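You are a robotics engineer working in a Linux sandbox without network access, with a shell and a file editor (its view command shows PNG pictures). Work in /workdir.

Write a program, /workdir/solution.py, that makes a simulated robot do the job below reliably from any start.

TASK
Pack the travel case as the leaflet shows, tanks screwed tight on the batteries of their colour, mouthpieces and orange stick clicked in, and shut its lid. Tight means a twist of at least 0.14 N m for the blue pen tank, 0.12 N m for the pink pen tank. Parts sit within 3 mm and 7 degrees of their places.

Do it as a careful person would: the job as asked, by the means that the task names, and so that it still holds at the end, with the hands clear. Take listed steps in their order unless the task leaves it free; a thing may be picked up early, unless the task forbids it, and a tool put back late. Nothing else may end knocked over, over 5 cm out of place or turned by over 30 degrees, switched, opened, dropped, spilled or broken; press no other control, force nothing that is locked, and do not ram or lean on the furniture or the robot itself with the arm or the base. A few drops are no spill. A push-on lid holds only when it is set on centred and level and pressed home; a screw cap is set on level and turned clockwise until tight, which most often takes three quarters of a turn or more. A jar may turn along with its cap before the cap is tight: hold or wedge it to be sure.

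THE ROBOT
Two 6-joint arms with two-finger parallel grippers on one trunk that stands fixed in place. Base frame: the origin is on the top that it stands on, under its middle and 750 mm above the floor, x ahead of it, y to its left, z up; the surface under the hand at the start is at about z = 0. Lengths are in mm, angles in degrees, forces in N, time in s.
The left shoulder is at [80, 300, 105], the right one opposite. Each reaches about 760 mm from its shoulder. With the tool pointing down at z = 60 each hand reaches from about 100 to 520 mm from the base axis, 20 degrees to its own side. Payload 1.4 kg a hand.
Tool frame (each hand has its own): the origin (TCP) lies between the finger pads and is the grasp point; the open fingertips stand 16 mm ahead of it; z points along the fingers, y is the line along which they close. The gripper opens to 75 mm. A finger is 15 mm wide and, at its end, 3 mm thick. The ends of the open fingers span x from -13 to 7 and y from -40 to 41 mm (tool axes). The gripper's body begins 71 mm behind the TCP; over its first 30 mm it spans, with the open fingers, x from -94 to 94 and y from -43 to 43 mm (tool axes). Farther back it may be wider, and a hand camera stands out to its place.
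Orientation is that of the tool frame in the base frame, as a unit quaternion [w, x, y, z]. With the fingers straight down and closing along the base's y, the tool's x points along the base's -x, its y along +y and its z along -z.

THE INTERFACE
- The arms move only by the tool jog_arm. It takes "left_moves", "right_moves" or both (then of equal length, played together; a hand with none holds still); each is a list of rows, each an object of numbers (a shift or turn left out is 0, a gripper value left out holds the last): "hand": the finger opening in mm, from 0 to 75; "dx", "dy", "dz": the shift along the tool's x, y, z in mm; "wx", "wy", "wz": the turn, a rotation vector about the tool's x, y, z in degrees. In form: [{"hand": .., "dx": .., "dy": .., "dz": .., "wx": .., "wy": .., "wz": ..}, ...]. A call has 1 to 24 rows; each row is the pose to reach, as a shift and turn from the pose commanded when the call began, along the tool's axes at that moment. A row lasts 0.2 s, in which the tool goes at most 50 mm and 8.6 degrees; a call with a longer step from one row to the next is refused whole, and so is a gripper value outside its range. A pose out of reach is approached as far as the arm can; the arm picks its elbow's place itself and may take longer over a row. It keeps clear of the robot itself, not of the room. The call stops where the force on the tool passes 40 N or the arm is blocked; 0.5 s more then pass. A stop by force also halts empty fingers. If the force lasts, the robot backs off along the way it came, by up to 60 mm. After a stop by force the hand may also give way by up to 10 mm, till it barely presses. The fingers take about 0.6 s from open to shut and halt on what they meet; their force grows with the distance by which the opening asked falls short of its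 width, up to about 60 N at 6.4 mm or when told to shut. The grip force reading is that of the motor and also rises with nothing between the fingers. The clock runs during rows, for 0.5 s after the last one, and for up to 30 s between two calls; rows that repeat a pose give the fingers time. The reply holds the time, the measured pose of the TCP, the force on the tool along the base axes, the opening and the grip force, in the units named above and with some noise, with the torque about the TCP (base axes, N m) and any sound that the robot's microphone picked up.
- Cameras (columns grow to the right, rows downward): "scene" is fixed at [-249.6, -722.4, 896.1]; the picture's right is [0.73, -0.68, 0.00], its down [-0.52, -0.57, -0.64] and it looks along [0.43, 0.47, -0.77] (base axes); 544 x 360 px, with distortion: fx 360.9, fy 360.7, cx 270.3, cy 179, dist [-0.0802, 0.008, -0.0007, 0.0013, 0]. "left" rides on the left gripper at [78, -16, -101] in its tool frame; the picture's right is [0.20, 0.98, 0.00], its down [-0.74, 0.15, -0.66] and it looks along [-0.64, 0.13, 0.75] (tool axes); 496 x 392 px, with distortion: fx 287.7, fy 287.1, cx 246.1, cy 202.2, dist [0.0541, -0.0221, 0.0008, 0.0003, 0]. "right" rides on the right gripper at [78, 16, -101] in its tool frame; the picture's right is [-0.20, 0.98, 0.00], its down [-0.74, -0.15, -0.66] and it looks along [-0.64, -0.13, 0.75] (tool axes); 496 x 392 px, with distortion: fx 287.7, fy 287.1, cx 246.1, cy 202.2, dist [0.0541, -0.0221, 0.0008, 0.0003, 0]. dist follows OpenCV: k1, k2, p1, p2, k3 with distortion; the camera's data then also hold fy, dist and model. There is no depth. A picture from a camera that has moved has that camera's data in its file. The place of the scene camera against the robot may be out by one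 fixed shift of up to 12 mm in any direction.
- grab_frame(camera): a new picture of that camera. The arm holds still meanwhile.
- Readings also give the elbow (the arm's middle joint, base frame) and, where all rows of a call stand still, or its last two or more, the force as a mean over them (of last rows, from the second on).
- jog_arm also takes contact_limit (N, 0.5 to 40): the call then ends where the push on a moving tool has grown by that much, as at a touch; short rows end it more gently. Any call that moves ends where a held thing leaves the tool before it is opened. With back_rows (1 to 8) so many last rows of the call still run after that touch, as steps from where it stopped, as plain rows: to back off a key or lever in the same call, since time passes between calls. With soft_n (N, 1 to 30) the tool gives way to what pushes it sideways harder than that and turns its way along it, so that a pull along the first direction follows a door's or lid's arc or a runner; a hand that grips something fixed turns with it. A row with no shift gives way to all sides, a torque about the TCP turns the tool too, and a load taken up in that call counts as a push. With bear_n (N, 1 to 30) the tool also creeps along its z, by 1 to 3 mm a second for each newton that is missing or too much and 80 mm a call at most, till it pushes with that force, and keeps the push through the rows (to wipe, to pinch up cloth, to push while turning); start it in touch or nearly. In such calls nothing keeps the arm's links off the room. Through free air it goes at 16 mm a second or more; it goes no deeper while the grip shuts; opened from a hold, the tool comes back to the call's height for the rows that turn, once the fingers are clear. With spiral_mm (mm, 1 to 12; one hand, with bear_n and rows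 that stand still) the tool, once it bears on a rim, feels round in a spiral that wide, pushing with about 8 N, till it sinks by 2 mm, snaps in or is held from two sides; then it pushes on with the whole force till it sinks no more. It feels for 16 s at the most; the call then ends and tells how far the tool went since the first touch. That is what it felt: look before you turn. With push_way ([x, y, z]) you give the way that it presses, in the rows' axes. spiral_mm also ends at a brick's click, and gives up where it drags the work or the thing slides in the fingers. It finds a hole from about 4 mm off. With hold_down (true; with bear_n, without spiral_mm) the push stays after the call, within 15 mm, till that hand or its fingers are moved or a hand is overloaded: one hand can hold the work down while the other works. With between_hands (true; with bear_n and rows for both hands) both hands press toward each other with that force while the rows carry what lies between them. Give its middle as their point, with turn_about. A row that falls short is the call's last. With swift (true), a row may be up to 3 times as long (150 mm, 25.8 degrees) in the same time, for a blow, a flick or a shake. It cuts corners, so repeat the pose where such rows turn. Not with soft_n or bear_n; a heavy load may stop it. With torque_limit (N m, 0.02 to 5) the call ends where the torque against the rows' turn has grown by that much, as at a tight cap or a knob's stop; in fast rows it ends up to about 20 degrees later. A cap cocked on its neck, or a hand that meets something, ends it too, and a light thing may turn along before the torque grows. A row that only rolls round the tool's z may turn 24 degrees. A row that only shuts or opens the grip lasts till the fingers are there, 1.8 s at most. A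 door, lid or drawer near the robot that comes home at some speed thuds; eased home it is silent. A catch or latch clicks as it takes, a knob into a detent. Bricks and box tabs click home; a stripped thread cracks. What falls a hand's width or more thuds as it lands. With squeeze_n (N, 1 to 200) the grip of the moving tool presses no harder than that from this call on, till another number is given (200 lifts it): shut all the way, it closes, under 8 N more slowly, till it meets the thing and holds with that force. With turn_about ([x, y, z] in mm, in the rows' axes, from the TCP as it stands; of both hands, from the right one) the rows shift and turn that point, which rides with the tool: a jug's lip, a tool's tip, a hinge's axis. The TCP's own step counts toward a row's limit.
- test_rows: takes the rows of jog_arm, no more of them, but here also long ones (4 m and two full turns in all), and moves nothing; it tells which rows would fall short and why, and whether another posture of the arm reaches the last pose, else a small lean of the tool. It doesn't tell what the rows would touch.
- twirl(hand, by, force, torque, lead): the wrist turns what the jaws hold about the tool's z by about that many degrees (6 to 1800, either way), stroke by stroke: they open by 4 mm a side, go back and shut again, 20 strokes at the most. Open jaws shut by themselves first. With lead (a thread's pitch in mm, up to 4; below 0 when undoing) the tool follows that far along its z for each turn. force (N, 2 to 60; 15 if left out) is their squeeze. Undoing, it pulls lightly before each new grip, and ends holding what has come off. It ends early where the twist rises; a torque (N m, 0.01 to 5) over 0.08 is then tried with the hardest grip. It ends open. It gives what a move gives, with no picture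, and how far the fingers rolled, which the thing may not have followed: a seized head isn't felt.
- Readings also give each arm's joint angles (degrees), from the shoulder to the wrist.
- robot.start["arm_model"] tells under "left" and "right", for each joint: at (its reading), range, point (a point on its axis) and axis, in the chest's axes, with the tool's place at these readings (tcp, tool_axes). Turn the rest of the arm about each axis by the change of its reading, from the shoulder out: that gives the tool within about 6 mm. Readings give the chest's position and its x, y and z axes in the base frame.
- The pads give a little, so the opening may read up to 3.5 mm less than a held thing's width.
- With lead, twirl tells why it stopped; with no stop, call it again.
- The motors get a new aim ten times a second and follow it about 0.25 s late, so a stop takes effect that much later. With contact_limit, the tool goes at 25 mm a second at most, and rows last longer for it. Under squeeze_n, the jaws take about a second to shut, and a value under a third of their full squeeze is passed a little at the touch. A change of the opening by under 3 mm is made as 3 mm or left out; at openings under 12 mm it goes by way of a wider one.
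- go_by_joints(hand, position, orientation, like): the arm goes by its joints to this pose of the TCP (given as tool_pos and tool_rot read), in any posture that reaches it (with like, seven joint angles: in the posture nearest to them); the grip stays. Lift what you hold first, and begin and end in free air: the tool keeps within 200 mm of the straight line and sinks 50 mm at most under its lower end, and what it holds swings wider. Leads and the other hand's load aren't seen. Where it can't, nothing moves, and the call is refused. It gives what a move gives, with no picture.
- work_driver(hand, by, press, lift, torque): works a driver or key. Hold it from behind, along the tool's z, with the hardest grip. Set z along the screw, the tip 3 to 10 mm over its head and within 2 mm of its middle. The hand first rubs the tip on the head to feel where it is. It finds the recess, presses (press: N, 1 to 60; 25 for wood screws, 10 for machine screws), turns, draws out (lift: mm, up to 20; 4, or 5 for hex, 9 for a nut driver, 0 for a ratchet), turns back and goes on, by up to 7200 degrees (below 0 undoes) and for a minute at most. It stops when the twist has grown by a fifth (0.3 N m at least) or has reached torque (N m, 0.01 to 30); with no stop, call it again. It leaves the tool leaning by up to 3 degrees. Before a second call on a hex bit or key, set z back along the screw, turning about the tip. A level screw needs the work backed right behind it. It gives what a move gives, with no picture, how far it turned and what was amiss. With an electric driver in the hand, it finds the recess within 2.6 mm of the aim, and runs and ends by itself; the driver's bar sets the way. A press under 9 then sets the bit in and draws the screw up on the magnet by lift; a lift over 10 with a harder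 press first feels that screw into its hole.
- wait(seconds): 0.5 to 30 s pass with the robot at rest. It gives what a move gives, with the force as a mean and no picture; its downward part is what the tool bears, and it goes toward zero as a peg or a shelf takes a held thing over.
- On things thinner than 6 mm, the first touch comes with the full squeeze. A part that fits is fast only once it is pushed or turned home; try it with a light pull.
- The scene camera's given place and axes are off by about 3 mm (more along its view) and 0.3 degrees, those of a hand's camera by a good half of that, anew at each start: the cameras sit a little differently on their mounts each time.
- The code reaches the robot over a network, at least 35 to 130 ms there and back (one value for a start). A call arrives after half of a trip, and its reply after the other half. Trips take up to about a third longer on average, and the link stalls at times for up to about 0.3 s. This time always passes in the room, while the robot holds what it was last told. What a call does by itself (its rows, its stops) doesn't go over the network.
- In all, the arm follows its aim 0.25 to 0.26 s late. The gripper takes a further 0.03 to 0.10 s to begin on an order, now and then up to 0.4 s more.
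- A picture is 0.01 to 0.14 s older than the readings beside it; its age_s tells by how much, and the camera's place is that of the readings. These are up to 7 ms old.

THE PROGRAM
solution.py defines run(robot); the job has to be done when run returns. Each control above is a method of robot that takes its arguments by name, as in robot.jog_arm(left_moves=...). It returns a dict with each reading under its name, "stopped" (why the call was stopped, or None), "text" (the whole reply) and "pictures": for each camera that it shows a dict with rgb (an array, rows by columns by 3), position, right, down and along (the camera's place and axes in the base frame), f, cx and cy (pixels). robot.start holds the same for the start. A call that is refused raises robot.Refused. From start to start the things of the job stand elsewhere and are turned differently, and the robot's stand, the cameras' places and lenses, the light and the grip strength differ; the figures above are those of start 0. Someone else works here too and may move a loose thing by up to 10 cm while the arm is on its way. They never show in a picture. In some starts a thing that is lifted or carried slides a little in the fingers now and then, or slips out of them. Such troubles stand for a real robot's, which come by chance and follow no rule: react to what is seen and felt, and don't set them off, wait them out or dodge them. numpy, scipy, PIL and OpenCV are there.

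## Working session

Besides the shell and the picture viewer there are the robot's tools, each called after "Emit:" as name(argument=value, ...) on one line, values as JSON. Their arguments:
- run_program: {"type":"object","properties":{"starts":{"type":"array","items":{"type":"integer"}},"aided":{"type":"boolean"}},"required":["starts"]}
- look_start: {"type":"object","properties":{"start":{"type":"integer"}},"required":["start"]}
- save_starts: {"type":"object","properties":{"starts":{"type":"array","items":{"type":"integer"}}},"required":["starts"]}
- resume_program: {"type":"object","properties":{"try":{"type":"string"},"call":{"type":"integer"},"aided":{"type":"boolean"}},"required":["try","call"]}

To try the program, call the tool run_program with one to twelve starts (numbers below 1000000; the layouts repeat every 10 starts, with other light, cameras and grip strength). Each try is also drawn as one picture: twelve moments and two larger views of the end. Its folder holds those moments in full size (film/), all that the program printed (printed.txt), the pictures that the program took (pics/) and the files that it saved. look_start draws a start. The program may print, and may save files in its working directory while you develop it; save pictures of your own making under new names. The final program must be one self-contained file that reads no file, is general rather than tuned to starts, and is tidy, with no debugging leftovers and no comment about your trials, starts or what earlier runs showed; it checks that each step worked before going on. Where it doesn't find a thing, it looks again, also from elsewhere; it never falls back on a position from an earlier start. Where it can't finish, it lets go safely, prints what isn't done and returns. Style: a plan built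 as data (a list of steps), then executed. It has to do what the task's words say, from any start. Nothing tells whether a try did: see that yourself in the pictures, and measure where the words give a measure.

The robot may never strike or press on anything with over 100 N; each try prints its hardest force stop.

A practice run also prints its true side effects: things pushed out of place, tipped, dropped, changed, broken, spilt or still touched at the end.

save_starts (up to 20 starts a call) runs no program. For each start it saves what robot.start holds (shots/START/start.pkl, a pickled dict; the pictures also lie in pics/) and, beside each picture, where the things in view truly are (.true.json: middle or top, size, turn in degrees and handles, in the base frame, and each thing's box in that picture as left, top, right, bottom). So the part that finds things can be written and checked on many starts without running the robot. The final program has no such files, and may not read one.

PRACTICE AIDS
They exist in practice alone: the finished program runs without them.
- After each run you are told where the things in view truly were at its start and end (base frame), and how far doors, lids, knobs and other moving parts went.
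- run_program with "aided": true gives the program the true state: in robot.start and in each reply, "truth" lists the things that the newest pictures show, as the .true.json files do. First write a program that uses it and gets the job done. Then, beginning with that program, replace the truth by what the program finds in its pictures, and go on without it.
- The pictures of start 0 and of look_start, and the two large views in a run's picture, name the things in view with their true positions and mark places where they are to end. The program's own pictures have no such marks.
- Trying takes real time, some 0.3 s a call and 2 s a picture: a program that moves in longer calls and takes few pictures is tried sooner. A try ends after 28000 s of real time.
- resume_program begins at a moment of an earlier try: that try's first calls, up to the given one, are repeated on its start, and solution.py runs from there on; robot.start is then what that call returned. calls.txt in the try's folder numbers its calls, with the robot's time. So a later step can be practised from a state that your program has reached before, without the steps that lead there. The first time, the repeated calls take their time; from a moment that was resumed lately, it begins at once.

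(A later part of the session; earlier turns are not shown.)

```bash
        world, opening = self.world, 58

        def fork(angle, side, slope, skew, flip, back=0):
            hinged = Lid.hinged(angle)
            along = apply(spin(Z, skew) @ spin(Y, -side * slope), -side * X)
            across = flip * unit(hinged[:3, 2] - along * (along @ hinged[:3, 2]))
            rim = frame(apply(hinged, (side * 112.5, -148, 0)), np.array([np.cross(across, along), across, along]).T)
            overlap = 12 + opening * max(along @ hinged[:3, 2], 0)
            return world.pose(self.case) @ rim @ shift(2, flip * (opening / 2 - 2), overlap - FINGERTIP - back)

        ranked = []
        for arm in self.arms.values():
            standing = world.clearance(arm.hand, opening, partner=False)
            moving = world.clearance(arm.hand, opening, [self.lid], partner=False)
            for way in itertools.product((-1, 1), (30, 38, 46, 54), (-40, -20, 0, 20, 40), (-1, 1)):
                joints = [arm.joints(fork(start, *way, 50))] + [arm.joints(fork(a, *way)) for a in np.linspace(start, 18, 5)]
                room = min(map(joint_room, joints + [arm.joints(fork(6, *way, back)) for back in (0, 40)]))
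                if room > 4:
                    gap = min(standing(joints[0])[0], moving(np.array(joints)).min())
                    ranked.append((min(room, 12) + min(gap, 20) - way[1] / 5 - abs(way[2]) / 5, gap, arm, way))
        _, gap, arm, way = max(ranked, key=lambda entry: entry[0], default=(0,) * 4)
        trace("lid", gap, arm and arm.hand, way, len(ranked))
        if gap < 5:
            raise Trouble("no room to take the lid")
        self.park(self.arms[OTHER[arm.hand]])
        arm.travel(fork(start, *way, 50), opening)
        arm.slide(fork(start, *way), 6)
        arm.follow([fork(a, *way) for a in np.r_[np.arange(start, 20, -2.5), np.arange(20, 5.9, -1)]], free=False)
        self.lid.local = Lid.hinged(0)
        arm.slide(frame(14 * way[0] * world.pose(self.case)[:3, 0]) @ arm.pose, 1, free=False)
        arm.slide(arm.pose @ shift(z=-40))
        self.park(arm)

    def shut_lid(self):
        angle = self.see_lid()
        if angle > 20:
            self.lower_lid(angle - 4)
            angle = self.see_lid()
        if angle > 2.5:
            raise Trouble(f"the lid stands {angle:.0f} degrees open")

    def carry_out(self, step):
        """Do a step; after trouble, get clear, look again and begin it anew. Tells whether it got done."""
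        for attempt in range(4):
            try:
                if attempt:
                    self.get_clear()
                    if self.fitter:
                        self.look_again()
                step.action(self, *step.arguments)
                return True
            except (Trouble, self.robot.Refused) as trouble:
                trace("again", trouble)
                print(f"Trouble while trying to {step.words}: {trouble}.")
        return False

    def give_up(self):
        try:
            self.get_clear()
            for arm in self.arms.values():
                if arm.load:
                    self.put_down(arm)
        except (Trouble, self.robot.Refused) as trouble:
            print(f"Trouble while letting go: {trouble}.")
E
cat > src/l_run.py <<'E'


# ---------------------------------------------------------------- the plan

Step = namedtuple("Step", "words action arguments")


def plan():
    steps = [Step("find the case and the holders", Packer.look_round, ())]
    for colour in BATTERY_SOCKETS:
        steps += [Step(f"start the {colour} tank on its battery", Packer.start_tank, (colour,)),
                  Step(f"screw the {colour} tank tight", Packer.tighten_tank, (colour,)),
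                  Step(f"stand the {colour} pen back", Packer.stand_pen, (colour,))]
    steps += [Step(f"click the {colour} pen's mouthpiece in", Packer.click_mouthpiece, (colour,)) for colour in BATTERY_SOCKETS]
    steps += [Step(f"pack the {colour} pen", Packer.pack_lying, (f"{colour} battery", bed, PEN_BY_TANK))
              for colour, bed in PEN_BEDS.items()]
    steps += [Step("pack the car plug", Packer.pack_lying, ("car plug", CAR_PLUG_BED)),
              Step("click the stick into the wall plug", Packer.click_stick, ()),
              Step("pack the wall plug", Packer.pack_lying, ("wall plug", WALL_PLUG_BED, PLUG_BY_STICK))]
    steps += [Step(f"pack coil {k}", Packer.pack_upright, (f"coil {k}", BY_COIL, hole, 11)) for k, hole in enumerate(COIL_HOLES, 1)]
    steps += [Step(f"pack the {colour} refill", Packer.pack_upright, (f"{colour} refill", BY_CAP, (RING_X, y), 16))
              for colour, y in RINGS.items()]
    return steps + [Step("shut the lid", Packer.shut_lid, ())]


def run(robot):
    packer, steps = Packer(robot), plan()
    for k, step in enumerate(steps):
        if not packer.carry_out(step):
            packer.give_up()
            print("Not done: " + "; ".join(left.words for left in steps[k:]) + ".")
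            return
    print("The case is packed and shut.")
E
python3 - <<'E'
from ed import *
edit('src/d_things.py','PEN_SLOTS = {','BATTERY_SOCKETS = {"blue": (-70, 45), "pink": (-20, 45)}\nPEN_SLOTS = {',
'stand, shift(-70, 45, 4))','stand, shift(*BATTERY_SOCKETS["blue"], 4))','stand, shift(-20, 45, 4))','stand, shift(*BATTERY_SOCKETS["pink"], 4))')
edit('src/x_bot.py','def run(robot):','plain_run=run\ndef run(robot):')
edit('src/x_bot.py',"    c.survey=lambda:None","    c.survey,survey=(lambda b:None),c.survey; c.look_round(); c.survey=survey")
open('exp/e13.py','w').write('''
RESUME=None
def experiment(robot):
    init,carry=Packer.__init__,Packer.carry_out; n=[-1]
    def __init__(c,robot):
        init(c,robot); robot.world=c.world
        if RESUME: load_state(c,RESUME[0])
    def carry_out(c,step):
        n[0]+=1
        if RESUME and n[0]<RESUME[1]: return True
        trace('=====',n[0],step.words); save_state(c,n[0]); return carry(c,step)
    Packer.__init__,Packer.carry_out=__init__,carry_out
    try: plain_run(robot)
    finally: Packer.__init__,Packer.carry_out=init,carry
''')
edit('fake.py',"def fit_part(self,view,part,local,*a,**k): f=F(); f.local=local; return f",
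'''LID=[112]
def fit_part(self,view,part,local,*a,**k):
    f=F(); f.local=local
    if part.name=='lid': f.share=float(np.allclose(local,Lid.hinged(LID[0])))
    return f
ll=Packer.lower_lid
def lower(s,a): ll(s,a); LID[0]=0
Packer.lower_lid=lower
co=Hands.close_on
def close_on(s,arm,part,width,force): REC[0].r.width=width-1; co(s,arm,part,width,force)
Hands.close_on=close_on''',"max(r['hand'],12.5)","max(r['hand'],getattr(s,'width',0))","del TRACE[:];","del TRACE[:]; LID[0]=112;")
E
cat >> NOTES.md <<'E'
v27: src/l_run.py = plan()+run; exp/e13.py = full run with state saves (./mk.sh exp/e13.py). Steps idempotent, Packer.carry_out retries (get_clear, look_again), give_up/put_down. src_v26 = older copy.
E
./mk.sh exp/e13.py; time ./dry.sh " lid \| again\| meet" 0 7
```

```text
Trouble while trying to screw the blue tank tight: the left hand can't reach [275.  69. 298.].;Trouble while trying to screw the blue tank tight: the left hand can't reach [226.  83. 363.].;Trouble while trying to screw the blue tank tight: the left hand can't reach [275.  70. 293.].;Trouble while trying to screw the blue tank tight: the left hand can't reach [275.  70. 293.].;Not done: screw the blue tank tight; stand the blue pen back; start the pink tank on its battery; screw the pink tank tight; stand the pink pen back; click the blue pen's mouthpiece in; click the pink pen's mouthpiece in; pack the pink pen; pack the ;0 calls 274 pics 75 robot s 529 cpu 29.9;76 meet 38.53 22.84 39;100 again the left hand can't reach [275.  69. 298.];128 meet 53.02 38.80 176;149 meet 37.62 27.42 36;173 again the left hand can't reach [226.  83. 363.];202 meet 49.76 41.20 176;228 meet 39.05 22.20 39;253 again the left hand can't reach [275.  70. 293.];281 meet 51.27 38.46 176;307 meet 39.05 22.20 39;332 again the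 left hand can't reach [275.  70. 293.];
Trouble while trying to screw the blue tank tight: the right hand can't reach [276. -68. 295.].;Trouble while trying to screw the blue tank tight: the right hand can't reach [274. -71. 296.].;Trouble while trying to screw the blue tank tight: the right hand can't reach [274. -71. 296.].;Trouble while trying to screw the blue tank tight: the right hand can't reach [274. -71. 296.].;Not done: screw the blue tank tight; stand the blue pen back; start the pink tank on its battery; screw the pink tank tight; stand the pink pen back; click the blue pen's mouthpiece in; click the pink pen's mouthpiece in; pack the pink pen; pack the ;7 calls 275 pics 75 robot s 480 cpu 23.8;76 meet 125.44 21.33 39;96 again the right hand can't reach [276. -68. 295.];121 meet 102.68 38.88 176;150 meet 125.44 22.25 35;175 again the right hand can't reach [274. -71. 296.];200 meet 102.68 38.57 176;229 meet 125.44 22.25 35;254 again the right hand can't reach [274. -71. 296.];279 meet 102.68 38.57 176;308 meet 125.44 22.25 35;333 again the right hand can't reach [274. -71. 296.];
real	0m31.058s
user	0m48.563s
sys	0m3.770s
```

```bash
cd /workdir && wc -l src/*.py
```

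```text
   160 src/a_kin.py
   163 src/b_vis.py
   170 src/c_shapes.py
   147 src/d_things.py
    58 src/e_search.py
    83 src/f_belief.py
   277 src/g_world.py
   177 src/h_arm.py
   146 src/i_find.py
   379 src/j_hands.py
   224 src/k_job.py
    33 src/l_run.py
    52 src/x_bot.py
  2069 total
```

```bash
cd /workdir && cat src/j_hands.py src/k_job.py src/l_run.py
```

```text
# ---------------------------------------------------------------- taking and setting parts

FINGERTIP, TILT = 16.3, 9.0
ALL_ROUND = range(0, 360, 10)
LOST = "lost"

# How a part is taken: tool poses in its frame, its width between the pads, the squeeze, and how far it is lifted out.
Grip = namedtuple("Grip", "poses width force lift")
# Where a part lies in the case; where along it and how far past its axis it is held; its width there; from how far above
# its seat it is let go; and, for a square part, the corner of its pocket that has the least x and y.
Bed = namedtuple("Bed", "seat station past width drop corner")


def rings(*sizes):
    """The middle of a plane and, for each (radius, count), a ring of points round it."""
    return [(0.0, 0.0)] + [(r * math.cos(a), r * math.sin(a)) for r, count in sizes for a in np.arange(count) * 2 * np.pi / count]


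def from_above(height, yaws=ALL_ROUND, lean=0.0):
    """Tool poses in a standing part's frame, with the fingertips down to that height on it."""
    return [shift(z=height) @ spin(Z, yaw) @ spin(Y, 180 - lean) @ shift(z=-FINGERTIP) for yaw in yaws]


def from_the_side(station, past, yaws=ALL_ROUND, way=1, lean=0.0):
    """Tool poses in a part's frame, across its axis and with the fingertips so far past it; x runs that way along it."""
    return [shift(z=station) @ spin(Z, yaw) @ spin(Y, -90 * way) @ shift(z=past) @ spin(Y, -lean) @ shift(z=-FINGERTIP) for yaw in yaws]


def for_laying(bed, lean, way=1):
    """Tool poses in a part's frame with which it can be laid on its bed."""
    return from_the_side(bed.station - way * lean / 6, bed.past, (90, 270) if bed.corner else ALL_ROUND, way, lean)


def raised(T, mm):
    return shift(z=mm) @ T


def tipped(corner, tilt):
    """A turn about a corner that raises what lies toward +x and +y of it."""
    return frame(corner) @ spin(X, tilt) @ spin(Y, -tilt) @ inv(frame(corner))


def between_pads(local, shape):
    """A part's pose in the tool's frame, once the pads have squared it up between them."""
    axis = local[:3, 2]
    if isinstance(shape, Round):
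        face = unit(Y - axis[1] * axis)
    else:
        face = max((sign * local[:3, k] for k in (0, 1) for sign in (-1, 1)), key=lambda v: v[1])
    pivot = local[:3, 3] + axis * ((10 * Z - local[:3, 3]) @ axis)
    return frame(pivot * vec(1, 0, 1), turn(np.degrees(np.cross(face, Y)))) @ frame(-pivot) @ local


def trusted(fit):
    return fit.share > 0.55 and fit.count > 10


class Hands(Cell):
    def body_of(self, thing):
        while isinstance(thing.parent, Thing):
            thing = thing.parent
        return thing

    def root_of(self, thing):
        """The part that a thing is fitted to and that stands by itself, or the thing."""
        while isinstance(thing.parent, Thing) and thing.parent.parent is not None:
            thing = thing.parent
        return thing

    def ends_of(self, part):
        """The two ends of a part with all that is fitted to it, in its frame."""
        return np.outer((0, max(T[2, 3] + thing.shape.length for thing, T in self.world.family(part))), Z)

    # ------------------------------------------------------------ seeing parts

    def see_part(self, view, part):
        """Note how a part stands or lies in its place."""
        part = self.root_of(part)
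        if part.seat[2, 2] < 0.5:
            play, leans = (0.2, 0.4, 1.5, 1, 0.3, 0.5), rings()
        elif part.shape.length > 60:
            play, leans = (0.4, 0.4, 0.1, 2, 2, 0.5), rings((2, 6), (4, 10), (6.2, 12), (8.5, 16))
        else:
            play, leans = (0.4, 0.4, 0.1, 0.8, 0.8, 0.5), rings()
        fit = self.world.fit_part(view, part, part.seat, part.seat @ shift(z=8), play, [(0, 0, 0, a, b, 0) for a, b in leans])
        trace("part", part.name, fit.share, fit.count, fit.miss)
        if trusted(fit):
            part.local, part.untouched = fit.local, False

    def see_load(self, view, part):
        """Note how a part sits between the fingers, where it may have slid; tells whether it was seen."""
        tries = [(0, 0, 0, 0, a, 0) for a in (0, -2, 2)]
        fit = self.world.fit_part(view, part, part.seat, shift(z=10), (0.6, 0.25, 0.6, 0.7, 2, 1), tries)
        if fit.share < 0.72:
            slid = self.world.fit_slid(view, part)
            trace("slid?", part.name, fit.share, fit.count, slid.share, slid.count, slid.miss)
            if slid.share > 0.7 and slid.count > 1.15 * fit.count + 4:
                part.seat, fit = slid.local, slid
        trace("load", part.name, fit.share, fit.count, fit.miss, fit.local[:3, 3], fit.local[:3, 2] * 57.3)
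        if trusted(fit):
            part.local = fit.local
        return trusted(fit)

    def check_place(self, arm, part):
        """See that a part that was let go has come to rest in its place; if it seems not to, look from elsewhere."""
        world, body, seen = self.world, part.parent, None
        middle = self.ends_of(part).mean(0)
        pivot = frame(apply(part.seat, middle))
        tries = [(0, 0, z, 0, 0, 0) for z in (0, 3, 6)] + [(0, 0, 4, 0, a, 0) for a in (-4, 4)]
        for roll in (None, 40, -40):
            view = self.see(arm, body) if roll is None else self.overlook(arm, world.pose(body) @ pivot, (25, 25), 190, 20, roll)
            if roll is None or self.sight(view, body):
                fit = world.fit_part(view, part, part.seat, pivot, (1, 0.6, 3, 2, 2, 0.7), tries)
                trace("placed", part.name, fit.share, fit.count, fit.miss)
                if trusted(fit):
                    if np.linalg.norm(fit.miss[:3]) < 2.8 and np.linalg.norm(fit.miss[3:]) < 6:
                        return
                    seen = fit.local
        if seen is not None:
            part.put(body, seen)
        raise Trouble(f"the {part.name} isn't in its place")

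    # ------------------------------------------------------------ one hand

    def close_on(self, arm, part, width, force):
        """Shut the fingers on a part, and see by their opening that they have it."""
        got = arm.grip(0, force)
        trace("grip", part.name, got)
        if not -3 < got - width < 5:
            raise Trouble(f"the {arm.hand} hand missed the {part.name}")

    def attach(self, part, arm):
        part.put(arm.hand, between_pads(inv(arm.pose) @ self.world.pose(part), part.shape))

    def take(self, arm, part, grip, later=lambda pose: []):
        """Get a part into a hand, unless it is there; later gives, for a way to hold it, poses that must be in reach too."""
        world, other = self.world, self.arms[OTHER[arm.hand]]
        if part.parent == LOST:
            raise Trouble(f"the {part.name} has fallen")
        if part.parent == other.hand:
            self.hand_over(other, arm, part, grip)
        if part.parent == arm.hand:
            return
        self.park(other)
        body, opening, here = self.body_of(part), grip.width + 18, world.pose(part)
        ways = [(0.02 * abs(arm.roll(here @ G)) - hover, [here @ G, raised(here @ G, max(hover, grip.lift))] + later(G))
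                for G in grip.poses for hover in (28, 18)]
        poses = arm.best(ways, opening, [thing for thing, _ in world.family(part)], checked=2)
        if poses is None:
            raise Trouble(f"no room to take the {part.name}")
        hold = inv(here) @ poses[0]
        arm.travel(poses[1], opening)
        self.see_part(self.see(arm, body), part)
        arm.slide(world.pose(part) @ hold, 8)
        self.see_part(self.see(arm, body), part)
        arm.settle(world.pose(part) @ hold, across=0.6)
        self.close_on(arm, part, grip.width, grip.force)
        world.belief.doubt(body, 0.3, 0.2)
        self.see(arm, body)
        self.attach(part, arm)
        world.belief.doubt(body, 0.3, 0.2)
        arm.slide(raised(arm.pose, grip.lift), 5)
        self.see_load(arm.look(), part)

    def insert(self, arm, part, base, entry, depth, yaws=ALL_ROUND, spare_turn=0, hover=12, click=0):
        """Bring a held part's lower end into a hole whose mouth is at entry on base, and so deep.

        A part that has to click is pushed with up to that many newtons.
        """
        world, body, root, heard = self.world, self.body_of(base), self.root_of(base), len(self.world.sounds)

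        def goal(gap, yaw, aside=(0, 0)):
            return world.pose(base) @ entry @ shift(*aside, gap) @ spin(Z, yaw) @ inv(part.local)

        def sunk():
            p = (inv(world.pose(base) @ entry) @ world.pose(part))[:3, 3]
            trace("sunk", p, world.force[arm.hand])
            return -p[2]

        def look():
            view = self.see(arm, body)
            if base is not body:
                self.see_part(view, base)
            return view

        def clicks(aside):
            arm.slide(goal(-2, yaw, aside), 2, free=False)
            upright = world.pose(body) @ root.seat @ inv(world.pose(root)) @ goal(0, yaw)
            for _ in range(click // 2 + 4):
                deep, force = sunk(), world.force[arm.hand][2]
                inside = deep - force / 10 > 1.5
                if "snap" in " ".join(world.sounds[heard:]) or deep > depth + 1.5 or force > (click if inside else 11):
                    break
                arm.bear(upright if inside else goal(0, yaw, aside), 2.5)
            arm.ease()
            return "snap" in " ".join(world.sounds[heard:])

        def sinks(aside):
            arm.slide(goal(-min(depth, 4) - 1.5, yaw, aside), 2, free=False)
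            for _ in range(2):
                if 2 < sunk() < depth - 2:
                    arm.slide(raised(arm.pose, sunk() - depth - 1), 3, free=False)
            return sunk() > max(depth / 2, depth - 3)

        ways = [(0.02 * abs(arm.roll(goal(0, yaw - spare_turn / 2))),
                 [goal(hover, yaw)] + [goal(-depth, yaw - turned) for turned in range(0, spare_turn + 1, 30)]) for yaw in yaws]
        poses = arm.best(ways, arm.opening + 8, [] if base is body else [base], loaded=False)
        if poses is None:
            raise Trouble(f"no room to set the {part.name}")
        yaw = yaw_of(inv(world.pose(base) @ entry) @ poses[0] @ part.local)
        arm.travel(goal(hover, yaw))
        self.see_load(look(), part)
        for attempt, aside in enumerate(2 * rings() + 2 * rings((0.7, 5)) + rings((1.4, 7))):
            arm.slide(goal(3, yaw, aside), 6, free=attempt == 0)
            if attempt % 3 == 2:
                self.see_load(look(), part)
            elif attempt < 2 or click:
                look()
            arm.settle(goal(2.5, yaw, aside), part.local[:3, 3], across=0.45)
            trace("ready")
            if clicks(aside) if click else sinks(aside):
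                return
        raise Trouble(f"the {part.name} doesn't go in")

    def let_go(self, arm, part, parent, local, wider=10, rise=25):
        arm.ease()
        arm.grip(arm.opening + wider)
        part.put(parent, local)
        arm.slide(raised(arm.pose, rise), 8)

    def lean_for(self, arm, bed):
        """How a hand has to lean along a part to lay it on its bed."""
        ways, case = [], self.world.pose(self.things["case"])
        for lean in (0, 8, 16, 24, -10):
            T = min((bed.seat @ G for G in for_laying(bed, lean)), key=lambda T: T[2, 2])
            dipped = tipped(bed.corner, TILT) @ T if bed.corner else T
            ways.append((abs(lean - 4) / 8, [case @ raised(T, 45), case @ raised(dipped, 20), case @ raised(dipped, 6), case @ T]))
        poses = arm.best(ways, 30, loaded=False, checked=2)
        if poses is None:
            raise Trouble(f"the {arm.hand} hand can't reach into the case")
        return round(-math.degrees(math.asin((case @ bed.seat)[:3, 2] @ poses[0][:3, 2])))

    def lay(self, arm, part, bed):
        """Lower a part that is held level onto its bed, turned about itself to suit the hand.

        A square part goes in by a corner, which is first dipped in and slid into the pocket's.
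        """
        world, case, ends, drop = self.world, self.things["case"], self.ends_of(part), bed.drop
        seat = min((bed.seat @ spin(Z, a) for a in range(0, 360, 180 if bed.corner else 2)), key=lambda T: (T @ inv(part.local))[2, 2])
        clear = FOAM_TOP + part.shape.thickness / 2 - seat[2, 3]

        def goal(gap, aside=(0, 0), tilt=0):
            return world.pose(case) @ shift(*aside, gap) @ tipped(bed.corner or 0 * Z, tilt) @ seat @ inv(part.local)

        def heights():
            off = apply(inv(world.pose(case)) @ world.pose(part), ends) - apply(seat, ends)
            trace("at", off, world.force[arm.hand])
            return off[:, 2]

        tilt, shove = (TILT, 2.5) if bed.corner else (0, 0)
        arm.travel(goal(clear + 22))
        self.see_load(self.see(arm, case), part)
        for aside in np.array([(0, 0), (0, 0), (1, 0), (-1, 0), (0, 1), (0, -1), (2, 0), (-2, 0)]):
            arm.slide(goal(clear + 4, aside + shove, tilt), 6)
            self.see_load(self.see(arm, case), part)
            arm.settle(goal(clear + 2, aside + shove, tilt), across=0.5)
            trace("ready")
            if bed.corner:
                arm.slide(goal(clear - 3.5, aside + shove, tilt), 2, free=False)
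                arm.slide(goal(clear - 3.5, aside - shove, tilt), 2, free=False)
            arm.follow([goal(clear - 4 + f * (drop + 2.5 - clear), aside - shove * (1 - 0.8 * f), tilt * max(1 - 1.5 * f, 0))
                        for f in np.linspace(0, 1, 8)], free=False)
            for _ in range(2):
                if heights().mean() > drop + 1.5:
                    arm.bear(goal(drop, aside), 2.5)
            self.see_load(self.see(arm, case), part)
            if heights().mean() < drop + 2.5 and heights().max() < drop + 4.5:
                self.let_go(arm, part, case, seat, 8)
                return
        raise Trouble(f"the {part.name} doesn't go into its pocket")

    # ------------------------------------------------------------ two hands

    def meeting(self, giver, taker, part, holds, rolls, spare):
        """Where to hold a part out, and which of the taker's holds suits.

        One hand has the part by its end, at one of the wrist's rolls and with room to roll on; the other comes from the side.
        """
        world, own = self.world, inv(part.local)
        endwise, sidewise = (giver, taker) if abs(own[2, 2]) > 0.8 else (taker, giver)
        pairs = [{giver: own, taker: hold} for hold in holds]
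        clear = {arm: world.clearance(arm.hand, 50, partner=False) for arm in (giver, taker)}
        s, ranked = SIDE[endwise.hand], []
        for x, y, z, pitch, roll in itertools.product((260, 300, 340), (-40, 0, 40), (250, 290, 330), (45, 60), rolls):
            T = pointing((x, s * y, z), -50 * s, pitch, roll) @ shift(z=-60)
            joints = {endwise: [endwise.joints(T @ spin(Z, more)) for more in spare]}
            if min(map(joint_room, joints[endwise])) < 5:
                continue
            pair = max(pairs, key=lambda pair: joint_room(inverse(sidewise.hand, T @ inv(pair[endwise]) @ pair[sidewise])))
< truncated lines 302-345 >
...ark(arm)

    # ------------------------------------------------------------ after trouble

    def get_clear(self):
        """Note what has fallen, and bring both hands out from among the things, an empty one first."""
        for arm in self.arms.values():
            arm.ease()
            if arm.load and arm.opening < 3:
                arm.load.put(LOST, None)
        for arm in sorted(self.arms.values(), key=lambda arm: arm.load is not None):
            if arm.load is None:
                arm.grip(min(arm.opening + 14, 75))
            if self.world.clearance(arm.hand, arm.opening)(arm.q)[0] < 15:
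                ways = [raised(arm.pose, mm) if arm.load else arm.pose @ shift(z=-mm) for mm in (45, 30, 15)]
                arm.slide(next((T for T in ways if joint_room(arm.joints(T)) > 0), arm.pose), 6)
            self.park(arm)

    def put_down(self, arm):
        """Set what a hand holds on the bare table beside one of the bodies."""
        world, part = self.world, arm.load
        height = max((apply(T, ball[:3])[2] for thing, T in world.family(arm.hand) for ball in filling(thing.shape)), default=0)
        height = max(height + (0 if abs(part.local[2, 2]) > 0.8 else part.shape.thickness / 2), FINGERTIP + 1)
        ways = []
        for body, a, b, roll in itertools.product(world.bodies, (-1, 0, 1), (-1, 0, 1), (-90, -45, 0, 45, 90)):
            p = apply(world.pose(body), (a * (body.shape.ground[0] + 35), b * (body.shape.ground[1] + 35), height))
            T = pointing(p, arm.heading(p), 0, roll)
            ways.append((arm.distance(p) / 100, [raised(T, 20), raised(T, 45), T]))
        poses = arm.best(ways, arm.opening + 10, least=8, checked=2)
        if poses is None:
            raise Trouble(f"no room to put the {part.name} down")
        arm.travel(poses[1])
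        arm.slide(poses[2], 3, free=False)
        self.let_go(arm, part, LOST, None, rise=45)
        self.park(arm)


# ---------------------------------------------------------------- the steps of the job

TANK_ON_BATTERY, STICK_ON_PLUG = 70.0, 36.9
TIGHT = 0.14

BY_TANK = Grip(from_above(21), 13.8, 40, 20)
BY_MOUTHPIECE = Grip(from_above(10.5, lean=15), 8.4, 50, 15)
BY_STICK = Grip(from_above(22, (0, 180)), 9.6, 50, 20)
BY_COIL = Grip(from_above(15), 10.7, 30, 22)
BY_CAP = Grip(from_above(32), 14.4, 30, 22)
PEN_BY_TANK = Grip(from_above(TANK_ON_BATTERY + 21), 13.8, 40, 20)
PEN_BY_BATTERY = Grip(from_the_side(45, 17), 13.5, 200, 0)
PLUG_BY_STICK = Grip(from_above(STICK_ON_PLUG + 22, (0, 180)), 9.6, 50, 25)


def lying(x, y, z):
    return shift(x, y, z) @ spin(Y, 90)


PEN_BEDS = {colour: Bed(lying(-99.75, y, 19.7), 48, 5.5, 13.5, 0, None) for colour, y in PEN_SLOTS.items()}
CAR_PLUG_BED = Bed(lying(0.3, 18, 22), 24, 2.5, 19.8, 3.5, None)
WALL_PLUG_BED = Bed(lying(-100, 18, 23) @ spin(Z, 90), 31, -1.7, 30, 2.5, (-84.3, 3, 12))


class Packer(Hands):
    """The fitter is the arm at the holder of the pen parts; the packer is the other one.

    Each step goes by where its part is just now, so that it can be begun again after trouble.
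    """

    def __init__(self, robot):
        super().__init__(robot)
        self.case, self.stand, self.lid = (self.things[name] for name in ("case", "pen parts holder", "lid"))
        self.fitter = self.packer = None

    def look_round(self):
        self.survey(self.world.bodies)
        self.fitter = self.nearest(self.world.pose(self.stand)[:3, 3])
        self.packer = self.arms[OTHER[self.fitter.hand]]

    def start_tank(self, colour):
        """Set a tank on its battery, turn it till the thread has caught, and see that the battery comes up with it."""
        world, arm, tank, battery = self.world, self.fitter, self.things[f"{colour} tank"], self.things[f"{colour} battery"]
        self.take(arm, tank, BY_TANK)
        self.insert(arm, tank, battery, shift(z=74), 2.7, spare_turn=180)
        seat = world.pose(battery) @ shift(z=68)
        yaw = yaw_of(inv(seat) @ world.pose(tank))
        arm.follow([seat @ spin(Z, yaw - a) @ inv(tank.local) for a in np.linspace(7.5, 180, 24)], free=False)
        arm.ease()
        arm.slide(raised(arm.pose, 32), 5)
        view, hold, socket = self.see(arm, self.stand), tank.local, battery.seat
        left = world.fit_part(view, battery, battery.local, socket, (0.4, 0.4, 0.1, 2, 2, 0.5))
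        caught = shift(z=TANK_ON_BATTERY + 1.3)
        battery.put(arm.hand, hold @ inv(caught))
        came = world.fit_part(view, battery, battery.local, shift(z=10), (0.6, 0.25, 0.6, 0.7, 2, 1))
        trace("caught", came.share, came.count, left.share, left.count)
        if came.share < left.share:
            battery.put(self.stand, socket)
            raise Trouble("the thread didn't catch")
        tank.put(battery, caught)
        self.see_load(view, battery)

    def tighten_tank(self, colour):
        """Turn the tank stroke by stroke while the other hand holds the battery, till it slips there at a good twist."""
        world, arm, tank, battery = self.world, self.fitter, self.things[f"{colour} tank"], self.things[f"{colour} battery"]
        self.take(arm, battery, PEN_BY_TANK)
        self.meet(arm, self.packer, battery, PEN_BY_BATTERY, (0,), (-100, -50, 0, 50, 100))
        yaw, angle, surplus = yaw_of(inv(world.pose(battery)) @ arm.pose), 0, 0.0

        def rolled(angle):
            return world.pose(battery) @ shift(z=TANK_ON_BATTERY) @ from_above(21, [yaw])[0] @ spin(Z, angle) @ shift(3)

        def grip_anew(start, end, force):
            arm.grip(28)
            self.see_load(arm.look(), battery)
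            arm.follow([rolled(a) for a in np.linspace(start, end, 2 + abs(end - start) // 8)])
            arm.settle(rolled(end), across=1.2, along=1.5, tries=2)
            self.close_on(arm, tank, BY_TANK.width, force)

        def roll_on(end):
            """Gives the twist, as the mean of what the two wrists feel."""
            arm.follow([rolled(end - a) for a in (33, 26, 19, 12, 6, 0, 0, 0)], free=False)
            return (world.torque[arm.hand] - world.torque[self.packer.hand]) @ world.pose(battery)[:3, 2] / 2

        for segment in range(50):
            if segment % 5 == 0:
                grip_anew(angle, -100, 48)
            angle = 40 * (segment % 5) - 60
            twisted = roll_on(angle)
            trace("twist", twisted)
            surplus += max(twisted - TIGHT, 0)
            if surplus > 0.14:
                break
        else:
            raise Trouble(f"the {colour} tank doesn't come tight")
        tank.put(battery, shift(z=TANK_ON_BATTERY))
        grip_anew(angle, 0, BY_TANK.force)
        self.attach(battery, arm)
        self.withdraw(self.packer)
        self.see_load(arm.look(), battery)

    def stand_pen(self, colour):
        self.set_upright(self.fitter, self.things[f"{colour} battery"], PEN_BY_TANK, self.stand, BATTERY_SOCKETS[colour], 16)

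    def pack_upright(self, name, grip, hole, depth):
        self.set_upright(self.packer, self.things[name], grip, self.case, hole, depth)

    def set_upright(self, arm, part, grip, body, hole, depth):
        self.take(arm, part, grip)
        self.insert(arm, part, body, shift(*hole, body.shape.top), depth)
        self.let_go(arm, part, body, shift(*hole, body.shape.top - depth), rise=28)
        self.check_place(arm, part)

    def click_mouthpiece(self, colour):
        arm, part, tank = self.fitter, self.things[f"{colour} mouthpiece"], self.things[f"{colour} tank"]
        self.take(arm, part, BY_MOUTHPIECE)
        self.insert(arm, part, tank, shift(z=45), 6, hover=10, click=18)
        self.let_go(arm, part, tank, shift(z=39), rise=14)

    def click_stick(self):
        """The stick is keyed: it goes in facing as it and the plug stand in their holder."""
        arm, stick, plug = self.fitter, self.things["stick"], self.things["wall plug"]
        self.take(arm, stick, BY_STICK, lambda hold: [self.world.pose(plug) @ shift(z=50) @ hold])
        self.insert(arm, stick, plug, shift(z=46), 9, (0,), click=28)
        self.let_go(arm, stick, plug, shift(z=STICK_ON_PLUG))

    def pack_lying(self, name, bed, standing=None):
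        """Lay a part on its bed. One that stands is taken by the fitter, with that grip, and handed over."""
        world, arm, part = self.world, self.packer, self.things[name]
        if part.parent in (self.stand, self.fitter.hand):
            self.take(self.fitter, part, standing)
            self.hand_over(self.fitter, arm, part, Grip(for_laying(bed, self.lean_for(arm, bed)), bed.width, 200, 0))
        elif isinstance(part.parent, Thing):
            holds = [G for way in (-1, 1) for lean in (0, 16) for G in for_laying(bed, lean, way)
                     if (part.local @ G)[2, 2] < 0 and abs((part.local @ G)[2, 1]) < 0.09]
            self.take(arm, part, Grip(holds, bed.width, 30, 25), lambda hold: [world.pose(self.case) @ raised(bed.seat, 3) @ hold])
        if part.parent != arm.hand:
            raise Trouble(f"the {name} has fallen")
        self.lay(arm, part, bed)
        self.check_place(arm, part)

    def see_lid(self):
        """Look at the lid from above; gives its angle."""
        world = self.world
        self.lid.local = Lid.hinged(75)
        view = self.overlook(self.packer, world.pose(self.case), (110, 80), 300, 35)
        fits = {a: world.fit_part(view, self.lid, Lid.hinged(a), Lid.hinged(a), (1, 1, 1, 1.5, 0.5, 0.5), reaches=(5, 3, 2))
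                for a in range(0, 113, 4)}
        angle = max(fits, key=lambda a: fits[a].share * fits[a].count)
        trace("lid seen", angle, fits[angle].share, fits[angle].count, fits[angle].miss)
        self.park(self.packer)
        if not trusted(fits[angle]):
            raise Trouble("the lid isn't seen")
        self.lid.local = Lid.hinged(angle - fits[angle].miss[3])
        return angle - fits[angle].miss[3]

    def lower_lid(self, start):
        """Take the lid's side wall loosely between the fingers, bring it down till it lies on one of them, and draw that out."""
        world, opening = self.world, 58

        def fork(angle, side, slope, skew, flip, back=0):
            hinged = Lid.hinged(angle)
            along = apply(spin(Z, skew) @ spin(Y, -side * slope), -side * X)
            across = flip * unit(hinged[:3, 2] - along * (along @ hinged[:3, 2]))
            rim = frame(apply(hinged, (side * 112.5, -148, 0)), np.array([np.cross(across, along), across, along]).T)
            overlap = 12 + opening * max(along @ hinged[:3, 2], 0)
            return world.pose(self.case) @ rim @ shift(2, flip * (opening / 2 - 2), overlap - FINGERTIP - back)

        ranked = []
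        for arm in self.arms.values():
            standing = world.clearance(arm.hand, opening, partner=False)
            moving = world.clearance(arm.hand, opening, [self.lid], partner=False)
            for way in itertools.product((-1, 1), (30, 38, 46, 54), (-40, -20, 0, 20, 40), (-1, 1)):
                joints = [arm.joints(fork(start, *way, 50))] + [arm.joints(fork(a, *way)) for a in np.linspace(start, 18, 5)]
                room = min(map(joint_room, joints + [arm.joints(fork(6, *way, back)) for back in (0, 40)]))
                if room > 4:
                    gap = min(standing(joints[0])[0], moving(np.array(joints)).min())
                    ranked.append((min(room, 12) + min(gap, 20) - way[1] / 5 - abs(way[2]) / 5, gap, arm, way))
        _, gap, arm, way = max(ranked, key=lambda entry: entry[0], default=(0,) * 4)
        trace("lid", gap, arm and arm.hand, way, len(ranked))
        if gap < 5:
            raise Trouble("no room to take the lid")
        self.park(self.arms[OTHER[arm.hand]])
        arm.travel(fork(start, *way, 50), opening)
        arm.slide(fork(start, *way), 6)
        arm.follow([fork(a, *way) for a in np.r_[np.arange(start, 20, -2.5), np.arange(20, 5.9, -1)]], free=False)
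        self.lid.local = Lid.hinged(0)
        arm.slide(frame(14 * way[0] * world.pose(self.case)[:3, 0]) @ arm.pose, 1, free=False)
        arm.slide(arm.pose @ shift(z=-40))
        self.park(arm)

    def shut_lid(self):
        angle = self.see_lid()
        if angle > 20:
            self.lower_lid(angle - 4)
            angle = self.see_lid()
        if angle > 2.5:
            raise Trouble(f"the lid stands {angle:.0f} degrees open")

    def carry_out(self, step):
        """Do a step; after trouble, get clear, look again and begin it anew. Tells whether it got done."""
        for attempt in range(4):
            try:
                if attempt:
                    self.get_clear()
                    if self.fitter:
                        self.look_again()
                step.action(self, *step.arguments)
                return True
            except (Trouble, self.robot.Refused) as trouble:
                trace("again", trouble)
                print(f"Trouble while trying to {step.words}: {trouble}.")
        return False

    def give_up(self):
        try:
            self.get_clear()
            for arm in self.arms.values():
                if arm.load:
                    self.put_down(arm)
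        except (Trouble, self.robot.Refused) as trouble:
            print(f"Trouble while letting go: {trouble}.")


# ---------------------------------------------------------------- the plan

Step = namedtuple("Step", "words action arguments")


def plan():
    steps = [Step("find the case and the holders", Packer.look_round, ())]
    for colour in BATTERY_SOCKETS:
        steps += [Step(f"start the {colour} tank on its battery", Packer.start_tank, (colour,)),
                  Step(f"screw the {colour} tank tight", Packer.tighten_tank, (colour,)),
                  Step(f"stand the {colour} pen back", Packer.stand_pen, (colour,))]
    steps += [Step(f"click the {colour} pen's mouthpiece in", Packer.click_mouthpiece, (colour,)) for colour in BATTERY_SOCKETS]
    steps += [Step(f"pack the {colour} pen", Packer.pack_lying, (f"{colour} battery", bed, PEN_BY_TANK))
              for colour, bed in PEN_BEDS.items()]
    steps += [Step("pack the car plug", Packer.pack_lying, ("car plug", CAR_PLUG_BED)),
              Step("click the stick into the wall plug", Packer.click_stick, ()),
              Step("pack the wall plug", Packer.pack_lying, ("wall plug", WALL_PLUG_BED, PLUG_BY_STICK))]
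    steps += [Step(f"pack coil {k}", Packer.pack_upright, (f"coil {k}", BY_COIL, hole, 11)) for k, hole in enumerate(COIL_HOLES, 1)]
    steps += [Step(f"pack the {colour} refill", Packer.pack_upright, (f"{colour} refill", BY_CAP, (RING_X, y), 16))
              for colour, y in RINGS.items()]
    return steps + [Step("shut the lid", Packer.shut_lid, ())]


def run(robot):
    packer, steps = Packer(robot), plan()
    for k, step in enumerate(steps):
        if not packer.carry_out(step):
            packer.give_up()
            print("Not done: " + "; ".join(left.words for left in steps[k:]) + ".")
            return
    print("The case is packed and shut.")
```

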